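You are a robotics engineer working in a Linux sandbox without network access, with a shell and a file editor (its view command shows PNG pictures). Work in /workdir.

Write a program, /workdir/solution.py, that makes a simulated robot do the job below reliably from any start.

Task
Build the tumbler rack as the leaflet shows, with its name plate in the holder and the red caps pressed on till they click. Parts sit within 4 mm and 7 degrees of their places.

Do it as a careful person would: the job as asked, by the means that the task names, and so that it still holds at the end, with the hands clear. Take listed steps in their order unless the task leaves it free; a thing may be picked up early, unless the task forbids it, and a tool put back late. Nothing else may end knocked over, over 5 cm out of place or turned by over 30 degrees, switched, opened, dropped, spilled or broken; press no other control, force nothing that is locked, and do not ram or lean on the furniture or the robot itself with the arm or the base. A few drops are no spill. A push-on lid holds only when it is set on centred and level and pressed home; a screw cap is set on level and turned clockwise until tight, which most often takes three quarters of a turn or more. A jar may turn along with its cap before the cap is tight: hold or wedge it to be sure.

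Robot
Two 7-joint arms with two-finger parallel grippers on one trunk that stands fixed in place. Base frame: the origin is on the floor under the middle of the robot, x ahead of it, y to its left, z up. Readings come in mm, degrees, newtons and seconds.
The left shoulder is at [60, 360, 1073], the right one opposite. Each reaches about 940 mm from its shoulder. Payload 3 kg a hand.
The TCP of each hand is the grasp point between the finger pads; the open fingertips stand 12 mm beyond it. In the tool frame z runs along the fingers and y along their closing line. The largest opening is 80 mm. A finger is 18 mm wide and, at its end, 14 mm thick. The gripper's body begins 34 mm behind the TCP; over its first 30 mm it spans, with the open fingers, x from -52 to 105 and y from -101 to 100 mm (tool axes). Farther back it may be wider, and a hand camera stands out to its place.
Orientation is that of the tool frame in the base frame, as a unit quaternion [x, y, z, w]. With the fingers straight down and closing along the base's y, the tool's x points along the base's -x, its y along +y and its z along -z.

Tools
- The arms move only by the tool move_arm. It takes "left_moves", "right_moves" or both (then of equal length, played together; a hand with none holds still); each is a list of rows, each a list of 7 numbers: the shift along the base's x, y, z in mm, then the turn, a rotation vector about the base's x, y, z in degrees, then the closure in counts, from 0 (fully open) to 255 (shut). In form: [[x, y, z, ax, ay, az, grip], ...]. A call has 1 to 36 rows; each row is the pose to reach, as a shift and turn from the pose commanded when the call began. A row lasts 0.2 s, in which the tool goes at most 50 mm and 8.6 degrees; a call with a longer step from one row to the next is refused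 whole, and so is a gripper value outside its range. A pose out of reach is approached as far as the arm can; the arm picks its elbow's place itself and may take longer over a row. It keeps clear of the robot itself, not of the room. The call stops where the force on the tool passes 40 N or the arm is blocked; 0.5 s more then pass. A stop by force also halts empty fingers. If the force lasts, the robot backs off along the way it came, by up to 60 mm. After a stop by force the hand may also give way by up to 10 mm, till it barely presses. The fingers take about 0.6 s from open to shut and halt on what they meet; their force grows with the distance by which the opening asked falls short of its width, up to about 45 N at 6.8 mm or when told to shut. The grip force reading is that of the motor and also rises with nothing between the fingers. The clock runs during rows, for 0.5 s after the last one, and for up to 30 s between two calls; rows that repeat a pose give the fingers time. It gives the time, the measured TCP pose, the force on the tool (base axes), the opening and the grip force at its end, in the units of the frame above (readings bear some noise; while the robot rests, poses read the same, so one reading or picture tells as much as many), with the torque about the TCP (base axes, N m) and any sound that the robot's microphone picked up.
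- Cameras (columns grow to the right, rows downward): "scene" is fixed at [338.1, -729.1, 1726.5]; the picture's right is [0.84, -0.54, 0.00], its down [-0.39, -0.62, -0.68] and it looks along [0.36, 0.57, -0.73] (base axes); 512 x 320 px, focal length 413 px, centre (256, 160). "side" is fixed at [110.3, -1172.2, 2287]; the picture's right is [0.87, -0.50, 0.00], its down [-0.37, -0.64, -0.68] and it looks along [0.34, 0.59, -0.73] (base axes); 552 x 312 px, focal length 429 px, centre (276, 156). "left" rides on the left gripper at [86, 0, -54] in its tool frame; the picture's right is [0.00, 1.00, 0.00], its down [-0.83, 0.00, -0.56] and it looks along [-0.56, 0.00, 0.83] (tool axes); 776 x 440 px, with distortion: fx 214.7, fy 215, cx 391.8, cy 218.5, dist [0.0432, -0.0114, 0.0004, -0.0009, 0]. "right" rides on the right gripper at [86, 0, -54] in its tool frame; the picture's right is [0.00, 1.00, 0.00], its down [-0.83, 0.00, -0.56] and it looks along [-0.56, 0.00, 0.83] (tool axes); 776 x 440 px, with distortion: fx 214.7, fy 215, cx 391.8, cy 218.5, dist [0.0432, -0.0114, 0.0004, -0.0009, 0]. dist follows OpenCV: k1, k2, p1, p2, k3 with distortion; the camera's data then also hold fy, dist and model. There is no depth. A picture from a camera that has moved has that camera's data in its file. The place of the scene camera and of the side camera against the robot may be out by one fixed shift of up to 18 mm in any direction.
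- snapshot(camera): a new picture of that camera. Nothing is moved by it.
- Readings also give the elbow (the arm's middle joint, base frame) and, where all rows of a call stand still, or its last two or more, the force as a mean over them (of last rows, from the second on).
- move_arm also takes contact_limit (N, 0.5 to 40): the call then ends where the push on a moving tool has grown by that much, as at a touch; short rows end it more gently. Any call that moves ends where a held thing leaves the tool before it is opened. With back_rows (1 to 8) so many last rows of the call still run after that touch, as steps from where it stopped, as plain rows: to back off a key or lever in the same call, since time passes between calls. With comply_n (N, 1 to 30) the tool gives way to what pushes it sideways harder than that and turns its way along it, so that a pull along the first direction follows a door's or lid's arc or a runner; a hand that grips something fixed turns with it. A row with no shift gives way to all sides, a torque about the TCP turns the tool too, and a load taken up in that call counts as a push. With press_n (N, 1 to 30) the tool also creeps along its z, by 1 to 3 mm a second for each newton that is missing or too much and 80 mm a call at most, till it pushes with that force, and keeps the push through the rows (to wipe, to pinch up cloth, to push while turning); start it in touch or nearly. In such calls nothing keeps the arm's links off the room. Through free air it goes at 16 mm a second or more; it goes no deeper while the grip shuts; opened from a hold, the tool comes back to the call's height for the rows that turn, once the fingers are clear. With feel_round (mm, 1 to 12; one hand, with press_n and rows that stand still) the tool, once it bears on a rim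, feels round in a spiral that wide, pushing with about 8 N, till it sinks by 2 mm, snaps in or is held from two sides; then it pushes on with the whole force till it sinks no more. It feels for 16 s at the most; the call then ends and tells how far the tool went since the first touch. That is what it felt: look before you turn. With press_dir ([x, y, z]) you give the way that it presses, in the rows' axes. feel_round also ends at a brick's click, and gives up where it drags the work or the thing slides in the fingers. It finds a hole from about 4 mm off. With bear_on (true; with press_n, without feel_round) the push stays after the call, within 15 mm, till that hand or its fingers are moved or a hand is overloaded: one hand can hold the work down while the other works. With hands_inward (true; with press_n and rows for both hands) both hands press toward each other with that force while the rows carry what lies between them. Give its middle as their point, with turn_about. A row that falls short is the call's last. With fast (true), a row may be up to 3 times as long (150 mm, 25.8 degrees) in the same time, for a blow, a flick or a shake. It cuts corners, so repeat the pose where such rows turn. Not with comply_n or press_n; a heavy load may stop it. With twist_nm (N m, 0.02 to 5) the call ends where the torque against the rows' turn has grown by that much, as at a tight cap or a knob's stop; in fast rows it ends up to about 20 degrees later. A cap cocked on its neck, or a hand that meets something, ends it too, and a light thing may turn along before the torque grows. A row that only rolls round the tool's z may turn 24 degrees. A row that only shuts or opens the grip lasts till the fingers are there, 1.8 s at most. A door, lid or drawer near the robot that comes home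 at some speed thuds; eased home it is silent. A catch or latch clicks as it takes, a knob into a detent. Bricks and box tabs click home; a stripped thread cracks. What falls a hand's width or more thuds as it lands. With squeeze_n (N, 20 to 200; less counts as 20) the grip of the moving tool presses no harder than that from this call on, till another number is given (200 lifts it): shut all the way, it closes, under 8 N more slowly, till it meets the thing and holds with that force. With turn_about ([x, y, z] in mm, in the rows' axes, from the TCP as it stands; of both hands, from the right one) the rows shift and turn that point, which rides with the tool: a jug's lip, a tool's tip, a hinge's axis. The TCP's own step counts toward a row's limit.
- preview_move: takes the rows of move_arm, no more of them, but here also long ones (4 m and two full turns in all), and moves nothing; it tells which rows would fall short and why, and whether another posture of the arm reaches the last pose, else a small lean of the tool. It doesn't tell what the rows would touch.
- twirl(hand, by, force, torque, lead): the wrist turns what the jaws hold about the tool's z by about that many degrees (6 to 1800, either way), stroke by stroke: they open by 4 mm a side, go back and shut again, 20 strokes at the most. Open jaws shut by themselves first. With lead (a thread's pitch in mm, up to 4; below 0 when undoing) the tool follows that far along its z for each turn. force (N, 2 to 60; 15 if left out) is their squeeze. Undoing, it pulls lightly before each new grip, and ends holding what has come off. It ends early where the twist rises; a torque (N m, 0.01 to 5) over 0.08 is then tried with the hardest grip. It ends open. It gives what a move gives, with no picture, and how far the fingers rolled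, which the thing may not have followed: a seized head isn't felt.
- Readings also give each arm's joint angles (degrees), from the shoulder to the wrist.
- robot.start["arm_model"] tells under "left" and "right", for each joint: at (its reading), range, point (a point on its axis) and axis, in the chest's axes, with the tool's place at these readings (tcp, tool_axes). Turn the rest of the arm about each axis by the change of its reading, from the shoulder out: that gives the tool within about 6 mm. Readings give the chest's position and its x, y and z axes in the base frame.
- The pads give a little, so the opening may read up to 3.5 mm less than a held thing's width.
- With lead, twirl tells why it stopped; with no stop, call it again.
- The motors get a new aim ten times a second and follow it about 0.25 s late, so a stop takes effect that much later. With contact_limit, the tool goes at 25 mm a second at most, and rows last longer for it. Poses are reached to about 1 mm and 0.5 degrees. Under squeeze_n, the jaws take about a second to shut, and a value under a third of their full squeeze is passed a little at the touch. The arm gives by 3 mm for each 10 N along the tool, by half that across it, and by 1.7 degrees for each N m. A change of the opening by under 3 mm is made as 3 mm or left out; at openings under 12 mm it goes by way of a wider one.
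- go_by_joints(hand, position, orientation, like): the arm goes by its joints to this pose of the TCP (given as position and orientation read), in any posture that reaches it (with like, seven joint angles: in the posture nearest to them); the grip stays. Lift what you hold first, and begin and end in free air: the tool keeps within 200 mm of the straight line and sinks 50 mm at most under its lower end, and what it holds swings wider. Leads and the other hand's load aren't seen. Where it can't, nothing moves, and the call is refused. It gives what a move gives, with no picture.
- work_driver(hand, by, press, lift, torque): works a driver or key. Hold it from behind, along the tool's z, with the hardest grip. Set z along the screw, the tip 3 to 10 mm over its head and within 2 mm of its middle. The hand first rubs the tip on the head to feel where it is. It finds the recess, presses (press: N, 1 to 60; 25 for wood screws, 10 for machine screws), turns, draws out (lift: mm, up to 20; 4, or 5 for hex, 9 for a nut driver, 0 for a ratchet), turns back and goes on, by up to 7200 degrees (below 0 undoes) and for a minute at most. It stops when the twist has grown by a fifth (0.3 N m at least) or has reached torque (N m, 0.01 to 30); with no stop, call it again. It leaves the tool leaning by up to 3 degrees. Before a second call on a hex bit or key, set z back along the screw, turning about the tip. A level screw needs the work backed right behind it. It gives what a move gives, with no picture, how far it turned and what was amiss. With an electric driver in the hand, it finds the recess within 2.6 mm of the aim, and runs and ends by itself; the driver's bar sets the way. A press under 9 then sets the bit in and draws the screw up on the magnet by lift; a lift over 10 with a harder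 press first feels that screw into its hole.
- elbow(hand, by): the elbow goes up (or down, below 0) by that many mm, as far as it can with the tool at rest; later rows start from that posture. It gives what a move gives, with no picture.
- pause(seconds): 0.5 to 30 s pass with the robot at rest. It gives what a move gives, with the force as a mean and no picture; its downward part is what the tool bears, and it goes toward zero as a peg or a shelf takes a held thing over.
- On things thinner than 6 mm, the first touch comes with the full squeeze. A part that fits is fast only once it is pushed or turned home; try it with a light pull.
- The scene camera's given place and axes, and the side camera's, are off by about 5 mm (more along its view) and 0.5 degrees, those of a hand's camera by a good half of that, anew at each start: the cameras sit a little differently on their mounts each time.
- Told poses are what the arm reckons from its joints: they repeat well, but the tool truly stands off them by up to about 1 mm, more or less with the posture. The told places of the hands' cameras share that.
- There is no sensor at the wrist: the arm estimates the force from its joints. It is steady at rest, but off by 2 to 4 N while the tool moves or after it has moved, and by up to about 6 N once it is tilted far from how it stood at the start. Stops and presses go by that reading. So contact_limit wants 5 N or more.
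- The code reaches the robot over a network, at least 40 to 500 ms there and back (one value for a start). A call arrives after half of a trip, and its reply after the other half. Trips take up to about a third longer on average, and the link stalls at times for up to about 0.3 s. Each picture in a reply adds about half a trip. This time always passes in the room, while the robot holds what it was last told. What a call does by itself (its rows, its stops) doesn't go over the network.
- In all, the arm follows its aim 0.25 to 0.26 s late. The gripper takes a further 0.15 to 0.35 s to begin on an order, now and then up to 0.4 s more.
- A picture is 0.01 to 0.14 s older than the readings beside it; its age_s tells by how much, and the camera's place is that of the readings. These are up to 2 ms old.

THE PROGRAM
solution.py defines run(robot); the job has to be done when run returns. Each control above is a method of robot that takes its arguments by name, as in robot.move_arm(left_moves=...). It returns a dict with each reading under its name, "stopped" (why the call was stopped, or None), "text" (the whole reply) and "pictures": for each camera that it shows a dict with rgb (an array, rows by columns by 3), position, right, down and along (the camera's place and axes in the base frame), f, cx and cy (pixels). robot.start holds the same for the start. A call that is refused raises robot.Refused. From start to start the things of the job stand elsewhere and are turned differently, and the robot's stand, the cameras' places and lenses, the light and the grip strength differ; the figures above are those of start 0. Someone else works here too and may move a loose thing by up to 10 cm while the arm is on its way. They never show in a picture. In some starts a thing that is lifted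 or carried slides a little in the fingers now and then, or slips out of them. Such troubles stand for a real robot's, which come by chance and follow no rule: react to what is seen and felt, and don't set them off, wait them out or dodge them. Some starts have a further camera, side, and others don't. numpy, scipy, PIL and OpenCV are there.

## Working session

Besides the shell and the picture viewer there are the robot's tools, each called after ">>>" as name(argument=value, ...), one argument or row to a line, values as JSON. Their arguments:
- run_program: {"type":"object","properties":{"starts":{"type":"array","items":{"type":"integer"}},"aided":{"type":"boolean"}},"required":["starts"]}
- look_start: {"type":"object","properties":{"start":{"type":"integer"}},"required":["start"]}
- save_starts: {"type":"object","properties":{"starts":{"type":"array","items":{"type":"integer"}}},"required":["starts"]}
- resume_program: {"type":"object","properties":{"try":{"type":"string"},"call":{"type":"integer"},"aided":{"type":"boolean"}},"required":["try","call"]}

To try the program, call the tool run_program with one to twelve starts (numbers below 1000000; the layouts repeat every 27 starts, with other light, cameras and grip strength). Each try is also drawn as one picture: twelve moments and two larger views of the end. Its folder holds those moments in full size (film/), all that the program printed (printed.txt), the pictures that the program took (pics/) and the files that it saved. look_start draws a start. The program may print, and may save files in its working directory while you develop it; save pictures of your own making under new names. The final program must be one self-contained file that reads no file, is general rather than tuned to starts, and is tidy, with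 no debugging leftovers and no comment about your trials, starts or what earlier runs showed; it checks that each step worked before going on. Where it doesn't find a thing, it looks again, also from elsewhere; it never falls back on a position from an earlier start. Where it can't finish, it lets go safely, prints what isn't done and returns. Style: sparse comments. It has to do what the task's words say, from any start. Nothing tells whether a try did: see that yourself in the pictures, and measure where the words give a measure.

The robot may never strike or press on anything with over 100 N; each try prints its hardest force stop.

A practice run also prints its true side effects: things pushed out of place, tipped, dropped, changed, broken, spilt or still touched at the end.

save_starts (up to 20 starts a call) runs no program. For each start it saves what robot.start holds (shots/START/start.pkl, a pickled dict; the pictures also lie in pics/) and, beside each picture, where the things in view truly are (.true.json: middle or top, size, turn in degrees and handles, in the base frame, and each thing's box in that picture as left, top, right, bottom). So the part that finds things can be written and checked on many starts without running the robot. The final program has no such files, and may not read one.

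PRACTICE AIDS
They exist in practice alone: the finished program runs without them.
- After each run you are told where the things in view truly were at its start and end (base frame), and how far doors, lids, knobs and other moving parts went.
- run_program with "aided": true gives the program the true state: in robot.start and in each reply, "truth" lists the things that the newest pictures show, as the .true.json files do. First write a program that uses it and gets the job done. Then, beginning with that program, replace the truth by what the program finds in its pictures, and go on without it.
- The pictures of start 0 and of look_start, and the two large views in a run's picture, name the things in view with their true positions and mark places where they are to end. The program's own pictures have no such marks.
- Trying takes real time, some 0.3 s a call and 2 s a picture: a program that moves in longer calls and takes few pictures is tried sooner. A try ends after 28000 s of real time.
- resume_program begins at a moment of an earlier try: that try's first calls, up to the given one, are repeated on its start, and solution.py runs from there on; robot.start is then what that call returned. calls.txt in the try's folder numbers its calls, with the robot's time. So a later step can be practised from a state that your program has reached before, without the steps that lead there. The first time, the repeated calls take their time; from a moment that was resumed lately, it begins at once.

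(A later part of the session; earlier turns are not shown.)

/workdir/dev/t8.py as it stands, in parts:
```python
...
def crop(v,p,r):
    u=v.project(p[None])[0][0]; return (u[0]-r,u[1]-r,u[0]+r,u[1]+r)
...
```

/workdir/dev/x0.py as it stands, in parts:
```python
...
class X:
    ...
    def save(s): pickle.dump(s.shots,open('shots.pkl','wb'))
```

View /workdir/v/a.png

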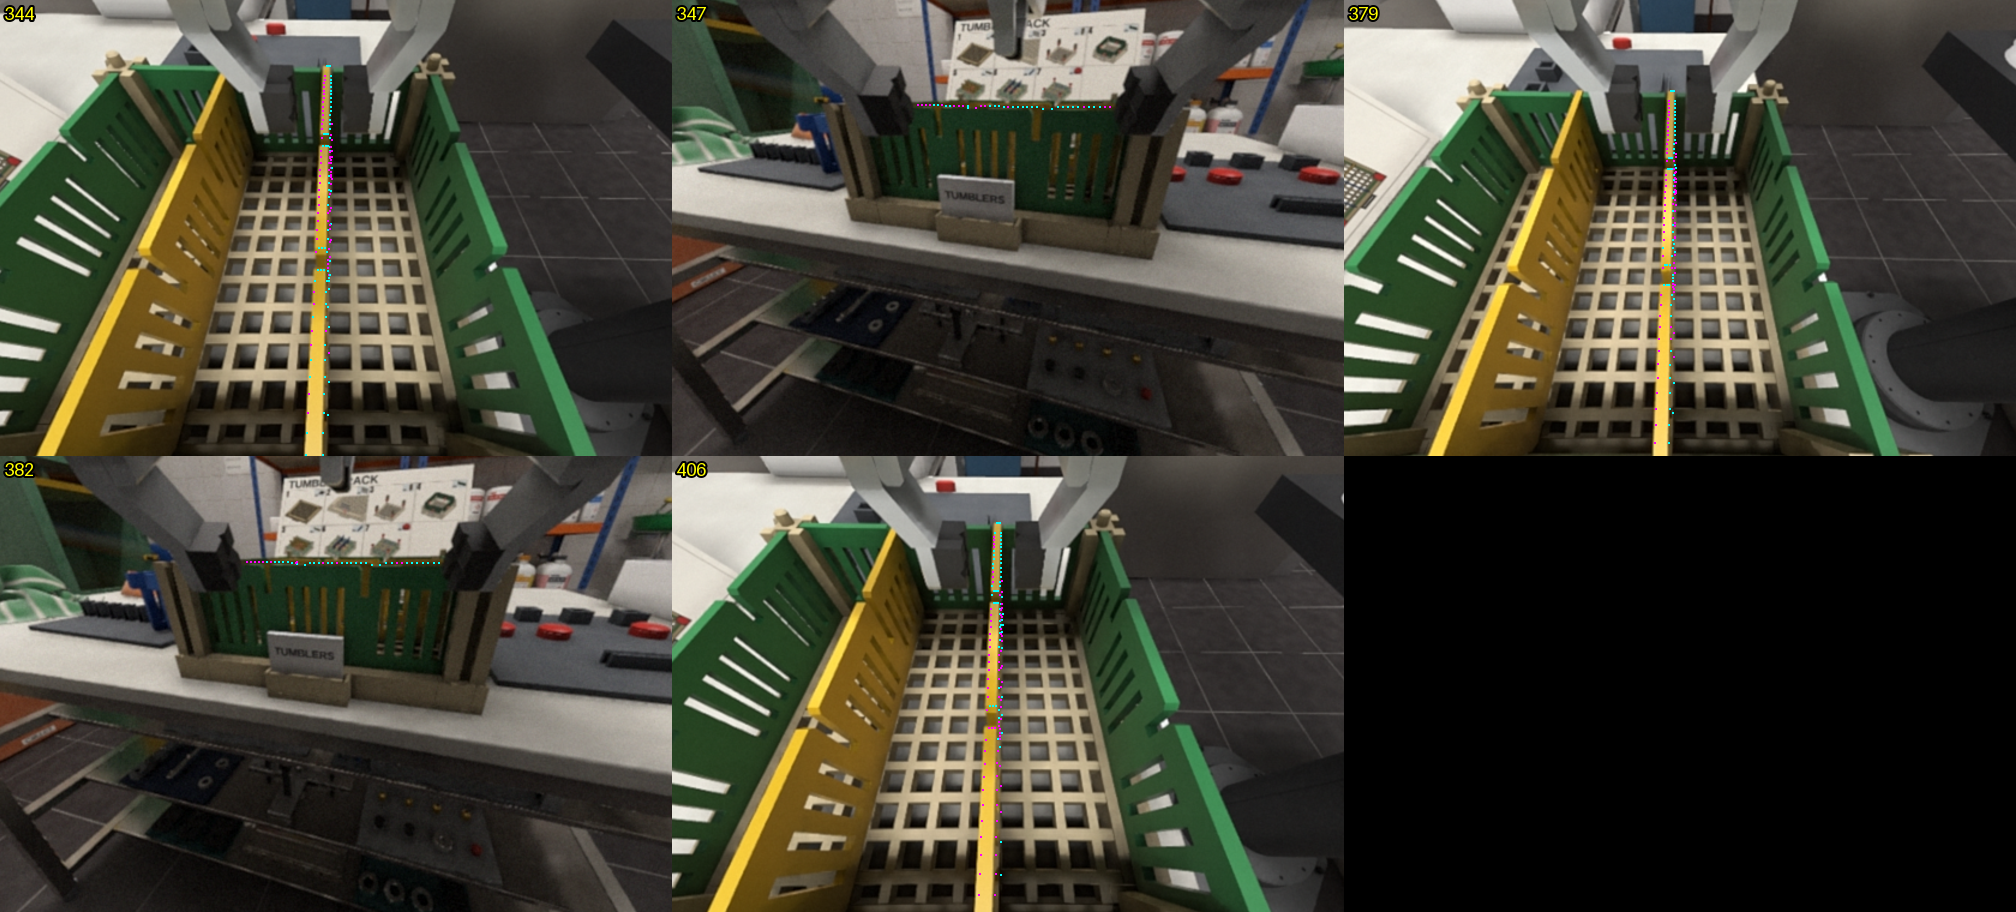

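```bash
cd /workdir && cp solution.py /tmp/solution_v13_final.py && python3 final.py && cp -r src /tmp/src_v14 && wc solution.py && python3 -c "import ast;ast.parse(open('solution.py').read())" && diff <(cat /tmp/solution_v13_final.py) solution.py
```

```text
2241 lines; longest 124 ; over 125: 0
  2240  13668 111848 solution.py
561c561
< def find_mat(views, across, screens):
---
> def find_mat(views, across, screens, shape=MAT):
567,568c567,568
<     return polished(MAT, lambda pose: Fit(MAT, pose, views, (4, 4, 0.1, 0.01, 0.01, 2), screens, (4, 2)),
<                     [guess @ shift(y=y) for y in (-12, -6, 0, 6, 12)], (0, 1, 5))
---
>     return polished(shape, lambda pose: Fit(shape, pose, views, (4, 4, 0.1, 0.01, 0.01, 2), screens, (4, 2)),
>                     [guess @ shift(y=y) for y in range(-36, 37, 4)], (0, 1, 5))
799,800c799,803
<         return Fit(shape, tool @ clamped(shape, inv(tool) @ pose, gap), views, (2, 0.7, 4, twist, 6, twist), screens,
<                    frame=plumb, play=play)
---
>         fit = Fit(shape, tool @ clamped(shape, inv(tool) @ pose, gap), views, (2, 0.7, 4, twist, 6, twist), screens,
>                   frame=plumb, play=play)
>         pinched = clearance(placed(inv(tool) @ fit.pose, shape.boxes), finger_boxes(gap)) < 2
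>         fit.score *= pinched * min(1.0, 0.6 + coloured(shape, fit.pose, views, screens))
>         return fit
1059a1063,1064
> PANEL_TOPS = [placed_edges(slot, rim(rectangle(-109, 109, -2.8, 2.8), 78.5, 1, 30)) for slot in PANEL_SLOTS]
> FULL_MAT = Shape("mat with panels", None, [MAT.edges, *PANEL_TOPS], [MAT.boxes, box(-126, 126, -111, 111, MAT_TOP, 86)])
1165,1166c1170,1171
<         for hand, side in SIDE.items():
<             fit = find_mat(views, sorted((0, 640 * side)), placed(self.floor, FLOOR.boxes))
---
>         for hand, shape in (("left", FULL_MAT), ("right", MAT)):
>             fit = find_mat(views, sorted((0, 640 * SIDE[hand])), placed(self.floor, FLOOR.boxes), shape)
2096a2102
>             held.tries += 0.5
```

>>> run_program(
  starts=[3360,3388,3416,3444,3472,3500,3528,3556,3584,3612,3640,3668],
)

```text
start 3360: the program ran to its end; ended at 949 s after 482 calls; force stops 0; side effects: none; picture: runs/042_start3360/film.png
truly, at the start (base frame, mm): rack floor middle [771.0, 72.0, 752.0], turned -81.0 degrees; corner post middle [811.0, -155.0, 801.0], turned 129.0 degrees; corner post middle [838.0, -387.0, 793.0], turned -51.0 degrees; corner post middle [766.0, -397.0, 793.0], turned -61.0 degrees; corner post middle [824.0, -296.0, 801.0], turned 41.0 degrees; rack wall middle [769.0, 505.0, 788.0], turned 0.0 degrees; rack wall middle [769.0, 474.0, 788.0], turned 0.0 degrees; rack wall middle [769.0, 443.0, 788.0], turned 0.0 degrees; rack wall middle [769.0, 412.0, 788.0], turned 0.0 degrees; lower divider middle [769.0, 381.0, 787.0], turned 0.0 degrees; upper divider middle [769.0, 319.0, 787.0], turned 0.0 degrees; lower divider middle [769.0, 350.0, 787.0], turned 0.0 degrees; upper divider middle [769.0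, 288.0, 787.0], turned 0.0 degrees; name plate middle [685.0, -235.0, 773.0], turned -90.0 degrees; post cap middle [922.0, -266.0, 755.0], turned -92.0 degrees; post cap middle [762.0, -251.0, 755.0], turned 177.0 degrees
truly, at the end (base frame, mm): rack floor middle [692.0, 47.0, 752.0], turned -87.0 degrees; corner post middle [823.0, -64.0, 800.0], turned 93.0 degrees; corner post middle [587.0, -77.0, 800.0], turned -87.0 degrees; corner post middle [810.0, 172.0, 800.0], turned -87.0 degrees; corner post middle [574.0, 158.0, 800.0], turned 93.0 degrees; rack wall middle [691.0, 166.0, 804.0], turned 3.0 degrees; rack wall middle [581.0, 40.0, 804.0], turned -87.0 degrees; rack wall middle [705.0, -71.0, 804.0], turned 3.0 degrees; rack wall middle [817.0, 55.0, 804.0], turned -86.0 degrees; lower divider middle [659.0, 45.0, 803.0], turned -87.0 degrees; upper divider middle [701.0, 8.0, 803.0], turned 4.0 degrees; lower divider middle [738.0, 50.0, 803.0], turned -87.0 degrees; upper divider middle [696.0, 87.0, 803.0], turned 4.0 degrees; name plate middle [556.0, 39.0, 771.0], turned -87.0 degrees; post cap middle [823.0, -64.0, 852.0], turned -92.0 degrees; post cap middle [810.0, 172.0, 852.0], turned -175.0 degrees
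The rack is built.

start 3388: the program ran to its end; ended at 580 s after 380 calls; force stops 0; side effects: none; picture: runs/042_start3388/film.png
truly, at the start (base frame, mm): rack floor middle [756.0, 23.0, 752.0], turned 82.0 degrees; corner post middle [829.0, -163.0, 801.0], turned -37.0 degrees; corner post middle [829.0, -264.0, 801.0], turned -80.0 degrees; corner post middle [790.0, -432.0, 793.0], turned -178.0 degrees; corner post middle [935.0, -435.0, 793.0], turned 94.0 degrees; rack wall middle [777.0, 441.0, 788.0], turned -2.0 degrees; rack wall middle [776.0, 410.0, 788.0], turned -2.0 degrees; rack wall middle [775.0, 379.0, 788.0], turned -2.0 degrees; rack wall middle [773.0, 348.0, 788.0], turned -2.0 degrees; lower divider middle [772.0, 317.0, 787.0], turned -2.0 degrees; upper divider middle [770.0, 255.0, 787.0], turned -2.0 degrees; lower divider middle [771.0, 286.0, 787.0], turned -2.0 degrees; upper divider middle [769.0, 224.0, 787.0], turned -2.0 degrees; name plate middle [685.0, -285.0, 773.0], turned -90.0 degrees; post cap middle [920.0, -360.0, 755.0], turned -177.0 degrees; post cap middle [775.0, -254.0, 755.0], turned -90.0 degrees
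truly, at the end (base frame, mm): rack floor middle [678.0, 6.0, 752.0], turned 90.0 degrees; corner post middle [553.0, 125.0, 800.0], turned -1.0 degrees; corner post middle [789.0, 123.0, 800.0], turned -89.0 degrees; corner post middle [788.0, -113.0, 800.0], turned 179.0 degrees; corner post middle [551.0, -111.0, 800.0], turned 180.0 degrees; rack wall middle [552.0, 7.0, 804.0], turned -91.0 degrees; rack wall middle [672.0, 124.0, 804.0], turned -1.0 degrees; rack wall middle [669.0, -112.0, 804.0], turned -1.0 degrees; rack wall middle [789.0, 6.0, 804.0], turned -90.0 degrees; lower divider middle [710.0, 6.0, 803.0], turned -91.0 degrees; upper divider middle [671.0, -33.0, 803.0], turned -1.0 degrees; lower divider middle [632.0, 6.0, 803.0], turned -91.0 degrees; upper divider middle [671.0, 45.0, 803.0], turned -1.0 degrees; name plate middle [813.0, 5.0, 771.0], turned -91.0 degrees; post cap middle [551.0, -111.0, 852.0], turned -144.0 degrees; post cap middle [788.0, -113.0, 852.0], turned -91.0 degrees
Setback: the rack floor is no longer where it was.
The rack is built.

start 3416: the program ran to its end; ended at 626 s after 376 calls; force stops 0; side effects: none; picture: runs/042_start3416/film.png
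truly, at the start (base frame, mm): rack floor middle [773.0, 45.0, 752.0], turned -84.0 degrees; corner post middle [781.0, -187.0, 801.0], turned -163.0 degrees; corner post middle [941.0, -399.0, 793.0], turned -123.0 degrees; corner post middle [845.0, -443.0, 793.0], turned 96.0 degrees; corner post middle [940.0, -304.0, 793.0], turned 95.0 degrees; rack wall middle [765.0, 456.0, 788.0], turned -1.0 degrees; rack wall middle [764.0, 425.0, 788.0], turned -1.0 degrees; rack wall middle [764.0, 394.0, 788.0], turned -1.0 degrees; rack wall middle [763.0, 363.0, 788.0], turned -1.0 degrees; lower divider middle [763.0, 332.0, 787.0], turned -1.0 degrees; upper divider middle [762.0, 270.0, 787.0], turned -1.0 degrees; lower divider middle [762.0, 301.0, 787.0], turned -1.0 degrees; upper divider middle [761.0, 239.0, 787.0], turned -1.0 degrees; name plate middle [685.0, -285.0, 773.0], turned -90.0 degrees; post cap middle [768.0, -445.0, 747.0], turned 10.0 degrees; post cap middle [815.0, -265.0, 755.0], turned -175.0 degrees
truly, at the end (base frame, mm): rack floor middle [694.0, 3.0, 752.0], turned -87.0 degrees; corner post middle [815.0, 127.0, 800.0], turned -177.0 degrees; corner post middle [589.0, -120.0, 800.0], turned 3.0 degrees; corner post middle [825.0, -109.0, 800.0], turned -177.0 degrees; corner post middle [579.0, 116.0, 800.0], turned 92.0 degrees; rack wall middle [583.0, -3.0, 804.0], turned -87.0 degrees; rack wall middle [698.0, 121.0, 804.0], turned 2.0 degrees; rack wall middle [819.0, 8.0, 804.0], turned -87.0 degrees; rack wall middle [708.0, -115.0, 804.0], turned 3.0 degrees; lower divider middle [663.0, 1.0, 803.0], turned -88.0 degrees; upper divider middle [703.0, -36.0, 803.0], turned 2.0 degrees; lower divider middle [741.0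, 5.0, 803.0], turned -87.0 degrees; upper divider middle [700.0, 42.0, 803.0], turned 3.0 degrees; name plate middle [560.0, -3.0, 771.0], turned -88.0 degrees; post cap middle [579.0, 116.0, 852.0], turned 74.0 degrees; post cap middle [825.0, -109.0, 852.0], turned -172.0 degrees
The rack is built.

start 3444: the program ran to its end; ended at 770 s after 387 calls; force stops 0; side effects: none; picture: runs/042_start3444/film.png
truly, at the start (base frame, mm): rack floor middle [776.0, 31.0, 752.0], turned -87.0 degrees; corner post middle [865.0, -192.0, 803.0], turned -90.0 degrees; corner post middle [804.0, -431.0, 793.0], turned 63.0 degrees; corner post middle [780.0, -370.0, 801.0], turned 136.0 degrees; corner post middle [940.0, -363.0, 793.0], turned 158.0 degrees; rack wall middle [777.0, 452.0, 788.0], turned -4.0 degrees; rack wall middle [775.0, 422.0, 788.0], turned -4.0 degrees; rack wall middle [773.0, 391.0, 788.0], turned -4.0 degrees; rack wall middle [770.0, 360.0, 788.0], turned -4.0 degrees; lower divider middle [768.0, 329.0, 787.0], turned -4.0 degrees; upper divider middle [763.0, 267.0, 787.0], turned -4.0 degrees; lower divider middle [766.0, 298.0, 787.0], turned -4.0 degrees; upper divider middle [761.0, 236.0, 787.0], turned -4.0 degrees; name plate middle [685.0, -285.0, 773.0], turned -90.0 degrees; post cap middle [766.0, -173.0, 755.0], turned 135.0 degrees; post cap middle [775.0, -254.0, 755.0], turned -90.0 degrees
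truly, at the end (base frame, mm): rack floor middle [696.0, 3.0, 752.0], turned -90.0 degrees; corner post middle [822.0, 120.0, 800.0], turned -90.0 degrees; corner post middle [586.0, 122.0, 800.0], turned 90.0 degrees; corner post middle [820.0, -116.0, 800.0], turned 180.0 degrees; corner post middle [584.0, -115.0, 800.0], turned -90.0 degrees; rack wall middle [585.0, 3.0, 804.0], turned -91.0 degrees; rack wall middle [704.0, 121.0, 804.0], turned 0.0 degrees; rack wall middle [701.0, -116.0, 804.0], turned 0.0 degrees; rack wall middle [821.0, 3.0, 804.0], turned -90.0 degrees; lower divider middle [742.0, 2.0, 803.0], turned -90.0 degrees; upper divider middle [702.0, -37.0, 803.0], turned 0.0 degrees; lower divider middle [663.0, 2.0, 803.0], turned -90.0 degrees; upper divider middle [703.0, 41.0, 803.0], turned 0.0 degrees; name plate middle [561.0, 3.0, 771.0], turned -90.0 degrees; post cap middle [586.0, 122.0, 852.0], turned 130.0 degrees; post cap middle [820.0, -116.0, 852.0], turned -92.0 degrees
The rack is built.

start 3472: the program ran to its end; ended at 667 s after 437 calls; force stops 0; side effects: none; picture: runs/042_start3472/film.png
truly, at the start (base frame, mm): rack floor middle [771.0, 23.0, 752.0], turned -90.0 degrees; corner post middle [897.0, -439.0, 793.0], turned -80.0 degrees; corner post middle [788.0, -308.0, 801.0], turned -30.0 degrees; corner post middle [954.0, -358.0, 793.0], turned 89.0 degrees; corner post middle [865.0, -378.0, 803.0], turned -90.0 degrees; rack wall middle [775.0, 443.0, 788.0], turned 0.0 degrees; rack wall middle [775.0, 412.0, 788.0], turned 0.0 degrees; rack wall middle [775.0, 381.0, 788.0], turned 0.0 degrees; rack wall middle [775.0, 350.0, 788.0], turned 0.0 degrees; lower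 divider middle [775.0, 319.0, 787.0], turned 0.0 degrees; upper divider middle [775.0, 257.0, 787.0], turned 0.0 degrees; lower divider middle [775.0, 288.0, 787.0], turned 0.0 degrees; upper divider middle [775.0, 226.0, 787.0], turned 0.0 degrees; name plate middle [685.0, -285.0, 773.0], turned -90.0 degrees; post cap middle [765.0, -428.0, 752.0], turned -85.0 degrees; post cap middle [836.0, -437.0, 747.0], turned 65.0 degrees
truly, at the end (base frame, mm): rack floor middle [691.0, 9.0, 752.0], turned -86.0 degrees; corner post middle [588.0, -117.0, 800.0], turned -86.0 degrees; corner post middle [808.0, 134.0, 800.0], turned 3.0 degrees; corner post middle [573.0, 119.0, 800.0], turned 93.0 degrees; corner post middle [824.0, -101.0, 800.0], turned -87.0 degrees; rack wall middle [580.0, 2.0, 804.0], turned -86.0 degrees; rack wall middle [690.0, 127.0, 804.0], turned 4.0 degrees; rack wall middle [817.0, 17.0, 804.0], turned -86.0 degrees; rack wall middle [706.0, -109.0, 804.0], turned 4.0 degrees; lower divider middle [737.0, 11.0, 803.0], turned -86.0 degrees; upper divider middle [701.0, -30.0, 803.0], turned 4.0 degrees; lower divider middle [659.0, 6.0, 803.0], turned -86.0 degrees; upper divider middle [696.0, 48.0, 803.0], turned 4.0 degrees; name plate middle [557.0, 0.0, 771.0], turned -87.0 degrees; post cap middle [808.0, 134.0, 852.0], turned 1.0 degrees; post cap middle [588.0, -117.0, 852.0], turned 71.0 degrees
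Setback: the rack floor is no longer where it was.
Setback: the name plate slipped out.
Setback: the name plate slipped out.
Setback: the corner post slipped out.
The rack is built.

start 3500: the program ran to its end; ended at 696 s after 382 calls; force stops 0; side effects: none; picture: runs/042_start3500/film.png
truly, at the start (base frame, mm): rack floor middle [725.0, 34.0, 752.0], turned -4.0 degrees; corner post middle [865.0, -192.0, 803.0], turned -90.0 degrees; corner post middle [947.0, -395.0, 793.0], turned 171.0 degrees; corner post middle [952.0, -323.0, 793.0], turned 86.0 degrees; corner post middle [865.0, -425.0, 793.0], turned 97.0 degrees; rack wall middle [773.0, 449.0, 788.0], turned 1.0 degrees; rack wall middle [773.0, 418.0, 788.0], turned 1.0 degrees; rack wall middle [774.0, 387.0, 788.0], turned 1.0 degrees; rack wall middle [774.0, 356.0, 788.0], turned 1.0 degrees; lower divider middle [775.0, 325.0, 787.0], turned 1.0 degrees; upper divider middle [776.0, 263.0, 787.0], turned 1.0 degrees; lower divider middle [776.0, 294.0, 787.0], turned 1.0 degrees; upper divider middle [777.0, 232.0, 787.0], turned 1.0 degrees; name plate middle [685.0, -285.0, 773.0], turned -90.0 degrees; post cap middle [775.0, -192.0, 755.0], turned -90.0 degrees; post cap middle [775.0, -254.0, 755.0], turned -90.0 degrees
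truly, at the end (base frame, mm): rack floor middle [674.0, 5.0, 752.0], turned 0.0 degrees; corner post middle [794.0, 129.0, 800.0], turned -90.0 degrees; corner post middle [558.0, 131.0, 800.0], turned -91.0 degrees; corner post middle [556.0, -105.0, 800.0], turned 180.0 degrees; corner post middle [792.0, -107.0, 800.0], turned 90.0 degrees; rack wall middle [673.0, -106.0, 804.0], turned -1.0 degrees; rack wall middle [793.0, 11.0, 804.0], turned -91.0 degrees; rack wall middle [677.0, 130.0, 804.0], turned -1.0 degrees; rack wall middle [557.0, 14.0, 804.0], turned -91.0 degrees; lower divider middle [674.0, -27.0, 803.0], turned -1.0 degrees; upper divider middle [714.0, 12.0, 803.0], turned -91.0 degrees; lower divider middle [675.0, 52.0, 803.0], turned -1.0 degrees; upper divider middle [635.0, 13.0, 803.0], turned -91.0 degrees; name plate middle [674.0, -130.0, 771.0], turned 180.0 degrees; post cap middle [558.0, 131.0, 852.0], turned -92.0 degrees; post cap middle [792.0, -107.0, 852.0], turned -93.0 degrees
The rack is built.

start 3528: the program ran to its end; ended at 597 s after 382 calls; force stops 0; side effects: none; picture: runs/042_start3528/film.png
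truly, at the start (base frame, mm): rack floor middle [720.0, -20.0, 752.0], turned 78.0 degrees; corner post middle [921.0, -369.0, 801.0], turned 171.0 degrees; corner post middle [820.0, -263.0, 801.0], turned 118.0 degrees; corner post middle [770.0, -213.0, 801.0], turned 22.0 degrees; corner post middle [826.0, -422.0, 801.0], turned 113.0 degrees; rack wall middle [790.0, 412.0, 788.0], turned -5.0 degrees; rack wall middle [788.0, 381.0, 788.0], turned -5.0 degrees; rack wall middle [785.0, 351.0, 788.0], turned -5.0 degrees; rack wall middle [782.0, 320.0, 788.0], turned -5.0 degrees; lower divider middle [779.0, 289.0, 787.0], turned -5.0 degrees; upper divider middle [774.0, 227.0, 787.0], turned -5.0 degrees; lower divider middle [777.0, 258.0, 787.0], turned -5.0 degrees; upper divider middle [771.0, 196.0, 787.0], turned -5.0 degrees; name plate middle [685.0, -335.0, 773.0], turned -90.0 degrees; post cap middle [913.0, -445.0, 755.0], turned -78.0 degrees; post cap middle [782.0, -362.0, 755.0], turned 2.0 degrees
truly, at the end (base frame, mm): rack floor middle [686.0, -1.0, 752.0], turned 89.0 degrees; corner post middle [559.0, -116.0, 800.0], turned 180.0 degrees; corner post middle [563.0, 120.0, 800.0], turned 89.0 degrees; corner post middle [800.0, 115.0, 800.0], turned -1.0 degrees; corner post middle [794.0, -122.0, 800.0], turned 88.0 degrees; rack wall middle [561.0, 2.0, 804.0], turned -91.0 degrees; rack wall middle [682.0, 117.0, 804.0], turned -1.0 degrees; rack wall middle [676.0, -119.0, 804.0], turned -1.0 degrees; rack wall middle [797.0, -3.0, 804.0], turned -91.0 degrees; lower divider middle [719.0, -2.0, 803.0], turned -91.0 degrees; upper divider middle [679.0, -41.0, 803.0], turned -1.0 degrees; lower divider middle [640.0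, -1.0, 803.0], turned -91.0 degrees; upper divider middle [680.0, 38.0, 803.0], turned -1.0 degrees; name plate middle [821.0, -3.0, 771.0], turned -92.0 degrees; post cap middle [559.0, -116.0, 852.0], turned -76.0 degrees; post cap middle [800.0, 115.0, 852.0], turned -10.0 degrees
Setback: the rack floor is no longer where it was.
The rack is built.

start 3556: the program ran to its end; ended at 764 s after 464 calls; force stops 0; side effects: none; picture: runs/042_start3556/film.png
truly, at the start (base frame, mm): rack floor middle [776.0, 87.0, 752.0], turned -79.0 degrees; corner post middle [932.0, -281.0, 801.0], turned -13.0 degrees; corner post middle [849.0, -386.0, 793.0], turned 75.0 degrees; corner post middle [837.0, -204.0, 801.0], turned 173.0 degrees; corner post middle [876.0, -335.0, 803.0], turned -91.0 degrees; rack wall middle [768.0, 513.0, 788.0], turned 0.0 degrees; rack wall middle [768.0, 482.0, 788.0], turned 0.0 degrees; rack wall middle [768.0, 451.0, 788.0], turned 0.0 degrees; rack wall middle [768.0, 420.0, 788.0], turned 0.0 degrees; lower divider middle [767.0, 389.0, 787.0], turned 0.0 degrees; upper divider middle [767.0, 327.0, 787.0], turned 0.0 degrees; lower divider middle [767.0, 358.0, 787.0], turned 0.0 degrees; upper divider middle [766.0, 296.0, 787.0], turned 0.0 degrees; name plate middle [698.0, -238.0, 773.0], turned -91.0 degrees; post cap middle [929.0, -365.0, 755.0], turned -71.0 degrees; post cap middle [788.0, -209.0, 755.0], turned -91.0 degrees
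truly, at the end (base frame, mm): rack floor middle [670.0, 133.0, 752.0], turned -85.0 degrees; corner post middle [569.0, 7.0, 800.0], turned 95.0 degrees; corner post middle [804.0, 26.0, 800.0], turned 5.0 degrees; corner post middle [785.0, 261.0, 800.0], turned -175.0 degrees; corner post middle [550.0, 242.0, 800.0], turned -86.0 degrees; rack wall middle [559.0, 125.0, 804.0], turned -85.0 degrees; rack wall middle [668.0, 251.0, 804.0], turned 5.0 degrees; rack wall middle [687.0, 16.0, 804.0], turned 5.0 degrees; rack wall middle [794.0, 143.0, 804.0], turned -85.0 degrees; lower divider middle [716.0, 136.0, 803.0], turned -85.0 degrees; upper divider middle [680.0, 95.0, 803.0], turned 4.0 degrees; lower divider middle [638.0, 130.0, 803.0], turned -85.0 degrees; upper divider middle [674.0, 173.0, 803.0], turned 4.0 degrees; name plate middle [535.0, 122.0, 771.0], turned -85.0 degrees; post cap middle [569.0, 7.0, 852.0], turned -65.0 degrees; post cap middle [785.0, 261.0, 852.0], turned -82.0 degrees
Setback: the corner post slipped out.
Setback: an arm was stopped.
Setback: the post cap is no longer where it was.
The rack is built.

start 3584: the program ran to its end; ended at 772 s after 415 calls; force stops 0; side effects: none; picture: runs/042_start3584/film.png
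truly, at the start (base frame, mm): rack floor middle [786.0, 82.0, 752.0], turned -90.0 degrees; corner post middle [865.0, -142.0, 803.0], turned -90.0 degrees; corner post middle [865.0, -204.0, 803.0], turned -90.0 degrees; corner post middle [941.0, -278.0, 793.0], turned -78.0 degrees; corner post middle [825.0, -375.0, 793.0], turned -77.0 degrees; rack wall middle [775.0, 493.0, 788.0], turned 0.0 degrees; rack wall middle [775.0, 462.0, 788.0], turned 0.0 degrees; rack wall middle [775.0, 431.0, 788.0], turned 0.0 degrees; rack wall middle [775.0, 400.0, 788.0], turned 0.0 degrees; lower divider middle [775.0, 369.0, 787.0], turned 0.0 degrees; upper divider middle [775.0, 307.0, 787.0], turned 0.0 degrees; lower divider middle [775.0, 338.0, 787.0], turned 0.0 degrees; upper divider middle [775.0, 276.0, 787.0], turned 0.0 degrees; name plate middle [685.0, -235.0, 773.0], turned -90.0 degrees; post cap middle [786.0, -127.0, 755.0], turned -8.0 degrees; post cap middle [775.0, -204.0, 755.0], turned -90.0 degrees
truly, at the end (base frame, mm): rack floor middle [686.0, 43.0, 752.0], turned -90.0 degrees; corner post middle [575.0, 161.0, 800.0], turned -90.0 degrees; corner post middle [811.0, -75.0, 800.0], turned -90.0 degrees; corner post middle [575.0, -74.0, 800.0], turned 0.0 degrees; corner post middle [811.0, 161.0, 800.0], turned -90.0 degrees; rack wall middle [575.0, 44.0, 804.0], turned -90.0 degrees; rack wall middle [694.0, 162.0, 804.0], turned 0.0 degrees; rack wall middle [693.0, -74.0, 804.0], turned 0.0 degrees; rack wall middle [811.0, 44.0, 804.0], turned -90.0 degrees; lower divider middle [732.0, 43.0, 803.0], turned -90.0 degrees; upper divider middle [693.0, 4.0, 803.0], turned 0.0 degrees; lower divider middle [654.0, 43.0, 803.0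], turned -90.0 degrees; upper divider middle [693.0, 82.0, 803.0], turned 0.0 degrees; name plate middle [551.0, 45.0, 771.0], turned -90.0 degrees; post cap middle [575.0, -74.0, 852.0], turned -15.0 degrees; post cap middle [811.0, -75.0, 852.0], turned -118.0 degrees
The rack is built.

start 3612: the program ran to its end; ended at 814 s after 417 calls; force stops 0; side effects: none; picture: runs/042_start3612/film.png
truly, at the start (base frame, mm): rack floor middle [730.0, 4.0, 752.0], turned 87.0 degrees; corner post middle [937.0, -327.0, 793.0], turned 76.0 degrees; corner post middle [865.0, -254.0, 803.0], turned -90.0 degrees; corner post middle [773.0, -275.0, 801.0], turned 150.0 degrees; corner post middle [853.0, -429.0, 793.0], turned -71.0 degrees; rack wall middle [795.0, 457.0, 788.0], turned -7.0 degrees; rack wall middle [791.0, 426.0, 788.0], turned -7.0 degrees; rack wall middle [788.0, 396.0, 788.0], turned -7.0 degrees; rack wall middle [784.0, 365.0, 788.0], turned -7.0 degrees; lower divider middle [780.0, 334.0, 787.0], turned -7.0 degrees; upper divider middle [772.0, 273.0, 787.0], turned -7.0 degrees; lower divider middle [776.0, 303.0, 787.0], turned -7.0 degrees; upper divider middle [768.0, 242.0, 787.0], turned -7.0 degrees; name plate middle [685.0, -285.0, 773.0], turned -90.0 degrees; post cap middle [809.0, -200.0, 755.0], turned -32.0 degrees; post cap middle [762.0, -422.0, 753.0], turned -20.0 degrees
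truly, at the end (base frame, mm): rack floor middle [686.0, 3.0, 752.0], turned 90.0 degrees; corner post middle [561.0, -115.0, 800.0], turned 179.0 degrees; corner post middle [796.0, -116.0, 800.0], turned -90.0 degrees; corner post middle [797.0, 120.0, 800.0], turned 90.0 degrees; corner post middle [561.0, 121.0, 800.0], turned -90.0 degrees; rack wall middle [797.0, 3.0, 804.0], turned -90.0 degrees; rack wall middle [680.0, 121.0, 804.0], turned 0.0 degrees; rack wall middle [679.0, -115.0, 804.0], turned 0.0 degrees; rack wall middle [561.0, 3.0, 804.0], turned -90.0 degrees; lower divider middle [718.0, 3.0, 803.0], turned -90.0 degrees; upper divider middle [679.0, -36.0, 803.0], turned 0.0 degrees; lower divider middle [639.0, 3.0, 803.0], turned -90.0 degrees; upper divider middle [678.0, 43.0, 803.0], turned 0.0 degrees; name plate middle [821.0, 3.0, 771.0], turned -91.0 degrees; post cap middle [561.0, 121.0, 852.0], turned -31.0 degrees; post cap middle [796.0, -116.0, 852.0], turned -21.0 degrees
The rack is built.

start 3640: the program ran to its end; ended at 626 s after 395 calls; force stops 0; side effects: none; picture: runs/042_start3640/film.png
truly, at the start (base frame, mm): rack floor middle [723.0, -39.0, 752.0], turned -93.0 degrees; corner post middle [865.0, -242.0, 803.0], turned -90.0 degrees; corner post middle [865.0, -304.0, 803.0], turned -90.0 degrees; corner post middle [944.0, -462.0, 793.0], turned -64.0 degrees; corner post middle [947.0, -359.0, 793.0], turned 141.0 degrees; rack wall middle [766.0, 397.0, 788.0], turned 3.0 degrees; rack wall middle [768.0, 366.0, 788.0], turned 3.0 degrees; rack wall middle [770.0, 336.0, 788.0], turned 3.0 degrees; rack wall middle [771.0, 305.0, 788.0], turned 3.0 degrees; lower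 divider middle [773.0, 274.0, 787.0], turned 3.0 degrees; upper divider middle [776.0, 212.0, 787.0], turned 3.0 degrees; lower divider middle [775.0, 243.0, 787.0], turned 3.0 degrees; upper divider middle [778.0, 181.0, 787.0], turned 3.0 degrees; name plate middle [685.0, -335.0, 773.0], turned -90.0 degrees; post cap middle [771.0, -254.0, 755.0], turned 87.0 degrees; post cap middle [791.0, -489.0, 747.0], turned 92.0 degrees
truly, at the end (base frame, mm): rack floor middle [694.0, -6.0, 752.0], turned -93.0 degrees; corner post middle [812.0, -130.0, 800.0], turned -93.0 degrees; corner post middle [825.0, 106.0, 800.0], turned -93.0 degrees; corner post middle [577.0, -118.0, 800.0], turned -2.0 degrees; corner post middle [589.0, 118.0, 800.0], turned 177.0 degrees; rack wall middle [707.0, 112.0, 804.0], turned -3.0 degrees; rack wall middle [695.0, -124.0, 804.0], turned -3.0 degrees; rack wall middle [818.0, -13.0, 804.0], turned -93.0 degrees; rack wall middle [583.0, 1.0, 804.0], turned -93.0 degrees; lower divider middle [740.0, -8.0, 803.0], turned -93.0 degrees; upper divider middle [698.0, -46.0, 803.0], turned -3.0 degrees; lower divider middle [662.0, -4.0, 803.0], turned -93.0 degrees; upper divider middle [703.0, 33.0, 803.0], turned -3.0 degrees; name plate middle [558.0, 0.0, 771.0], turned -93.0 degrees; post cap middle [812.0, -130.0, 852.0], turned 93.0 degrees; post cap middle [589.0, 118.0, 852.0], turned 169.0 degrees
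The rack is built.

start 3668: the program ran to its end; ended at 627 s after 389 calls; force stops 0; side effects: none; picture: runs/042_start3668/film.png
truly, at the start (base frame, mm): rack floor middle [776.0, -77.0, 752.0], turned -84.0 degrees; corner post middle [865.0, -292.0, 803.0], turned -90.0 degrees; corner post middle [865.0, -354.0, 803.0], turned -90.0 degrees; corner post middle [920.0, -526.0, 793.0], turned 155.0 degrees; corner post middle [801.0, -536.0, 793.0], turned 136.0 degrees; rack wall middle [781.0, 341.0, 788.0], turned 0.0 degrees; rack wall middle [781.0, 310.0, 788.0], turned 0.0 degrees; rack wall middle [781.0, 279.0, 788.0], turned 0.0 degrees; rack wall middle [781.0, 248.0, 788.0], turned 0.0 degrees; lower divider middle [781.0, 217.0, 787.0], turned 0.0 degrees; upper divider middle [781.0, 155.0, 787.0], turned 0.0 degrees; lower divider middle [781.0, 186.0, 787.0], turned 0.0 degrees; upper divider middle [781.0, 124.0, 787.0], turned 0.0 degrees; name plate middle [685.0, -385.0, 773.0], turned -90.0 degrees; post cap middle [775.0, -292.0, 755.0], turned -90.0 degrees; post cap middle [933.0, -439.0, 753.0], turned 132.0 degrees
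truly, at the end (base frame, mm): rack floor middle [695.0, -49.0, 752.0], turned -90.0 degrees; corner post middle [585.0, -168.0, 800.0], turned -89.0 degrees; corner post middle [583.0, 69.0, 800.0], turned -90.0 degrees; corner post middle [821.0, -166.0, 800.0], turned -180.0 degrees; corner post middle [819.0, 70.0, 800.0], turned 180.0 degrees; rack wall middle [820.0, -47.0, 804.0], turned -90.0 degrees; rack wall middle [702.0, -166.0, 804.0], turned 0.0 degrees; rack wall middle [702.0, 70.0, 804.0], turned 0.0 degrees; rack wall middle [584.0, -49.0, 804.0], turned -90.0 degrees; lower divider middle [662.0, -49.0, 803.0], turned -90.0 degrees; upper divider middle [702.0, -88.0, 803.0], turned 1.0 degrees; lower divider middle [741.0, -48.0, 803.0], turned -90.0 degrees; upper divider middle [701.0, -10.0, 803.0], turned 0.0 degrees; name plate middle [559.0, -50.0, 771.0], turned -90.0 degrees; post cap middle [821.0, -166.0, 852.0], turned -92.0 degrees; post cap middle [585.0, -168.0, 852.0], turned 105.0 degrees
Setback: the rack wall slipped out.
The rack is built.
```

```bash
cd /workdir && ls runs/042_start3360 runs/042_start3360/film && ls dev | head -100 | tr '\n' ' '; for d in runs/042_*; do echo $d $(grep -ci click $d/calls.txt); done; head -5 runs/042_start3556/calls.txt; grep -n -i "stop" runs/042_start3556/calls.txt | head
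```

```text
runs/042_start3360:
calls.txt
film
film.png
pics
printed.txt
solution.py

runs/042_start3360/film:
00_0s.png
01_52s.png
02_90s.png
03_119s.png
04_176s.png
05_221s.png
06_306s.png
07_380s.png
08_527s.png
09_651s.png
10_867s.png
11_949s.png
L.py _all.py calib.pkl calib2.pkl cam.py cycle.py dragtest.py dropdata.py drops.py ed.py fk.py floor_only.py kin.py mont.py mounts.pkl o1.txt o2.txt probe.py probe2.py reg.sh scene0.pkl scene11.pkl scene13.pkl scene16.pkl scene17.pkl scene18.pkl scene19.pkl scene21.pkl scene23.pkl scene24.pkl scene4.pkl scene9.pkl short.py survey_only.py t1.py t10.py t11.py t12.py t13.py t2.py t20.py t21.py t22.py t23.py t24.py t25.py t26.py t27.py t28.py t29.py t3.py t30.py t31.py t32.py t33.py t34.py t35.py t36.py t37.py t38.py t4.py t40.py t41.py t42.py t43.py t44.py t45.py t46.py t47.py t48.py t49.py t5.py t50.py t51.py t52.py t53.py t54.py t55.py t56.py t57.py t58.py t59.py t6.py t60.py t61.py t62.py t63.py t64.py t65.py t66.py t67.py t68.py t69.py t7.py t70.py t71.py t72.py t73.py t74.py t75.py runs/042_start3360 0
runs/042_start3388 0
runs/042_start3416 0
runs/042_start3444 0
runs/042_start3472 0
runs/042_start3500 0
runs/042_start3528 0
runs/042_start3556 0
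runs/042_start3584 0
runs/042_start3612 0
runs/042_start3640 0
runs/042_start3668 0
1 1.8 s move_arm
2 1.9 s snapshot
3 2.0 s snapshot
4 4.9 s move_arm
5 4.9 s snapshot
```

View /workdir/runs/042_start3556/film.png

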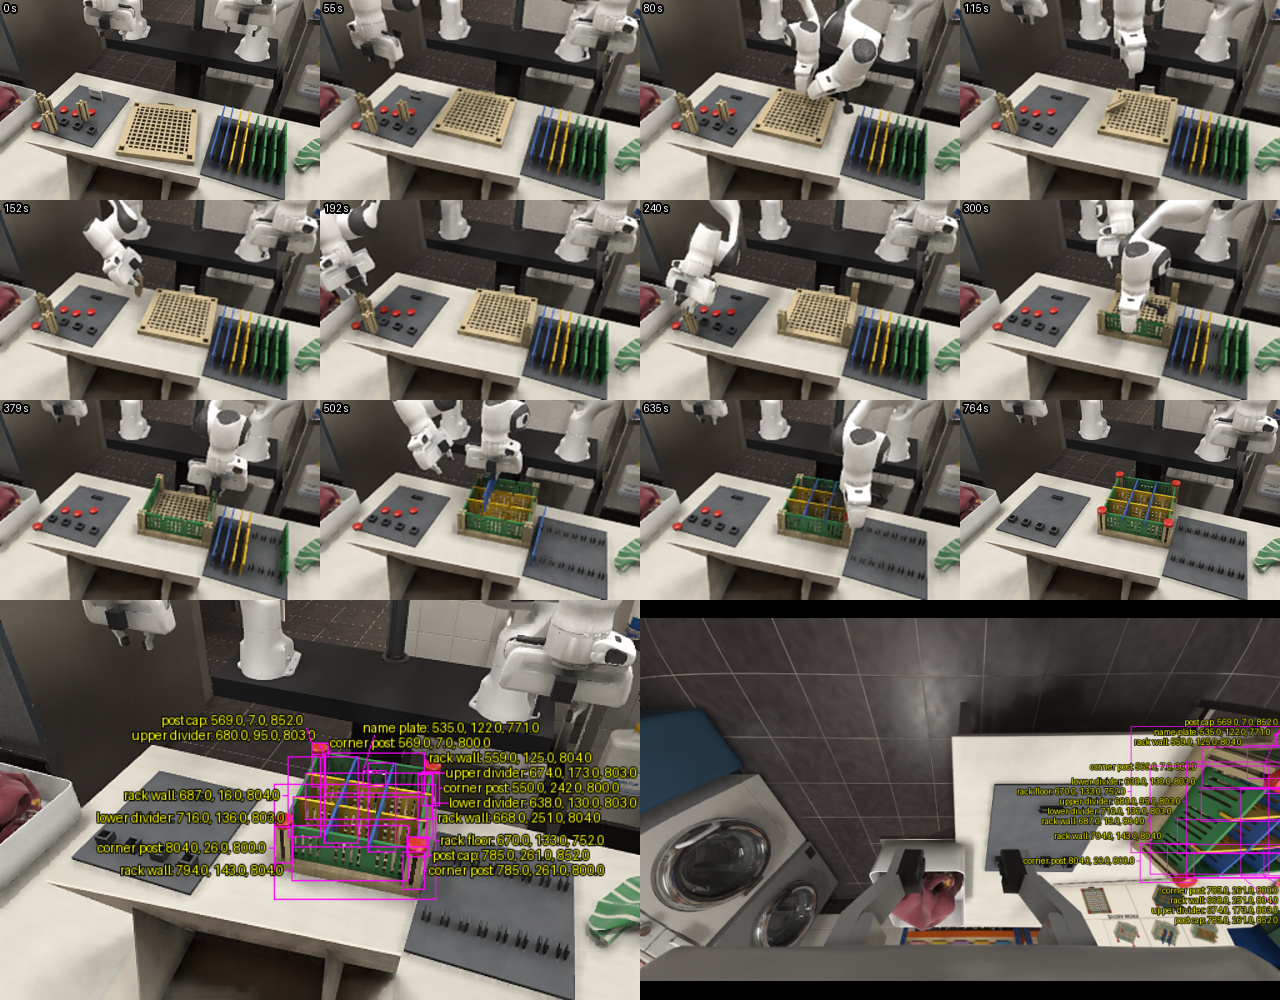

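```bash
cd /workdir && python3 - <<'E'
import glob
from PIL import Image, ImageDraw
ds=sorted(glob.glob('runs/042_*'))
ims=[]
for d in ds:
    f=sorted(glob.glob(d+'/film/11_*'))[0]
    im=Image.open(f).convert('RGB'); ims.append((d,im))
print(ims[0][1].size)
import numpy as np
W=Image.new('RGB',(4*400,3*330))
for i,(d,im) in enumerate(ims):
    a=np.asarray(im).astype(int)
    m=(a[...,2]>a[...,0]+50)&(a[...,2]>a[...,1]+25)
    y=(a[...,0]>a[...,2]+90)&(a[...,1]>a[...,2]+50)
    from scipy import ndimage as N
    s=N.uniform_filter(m.astype(float),50)*N.uniform_filter(y.astype(float),50)
    cy,cx=np.unravel_index(s.argmax(),s.shape)
    c=im.crop((cx-120,cy-90,cx+120,cy+108)).resize((400,330),Image.LANCZOS)
    ImageDraw.Draw(c).text((4,4),d[-4:],fill=(255,255,0))
    W.paste(c,((i%4)*400,(i//4)*330))
W.save('/tmp/ends042.png')
E
```

```text
(640, 400)
```

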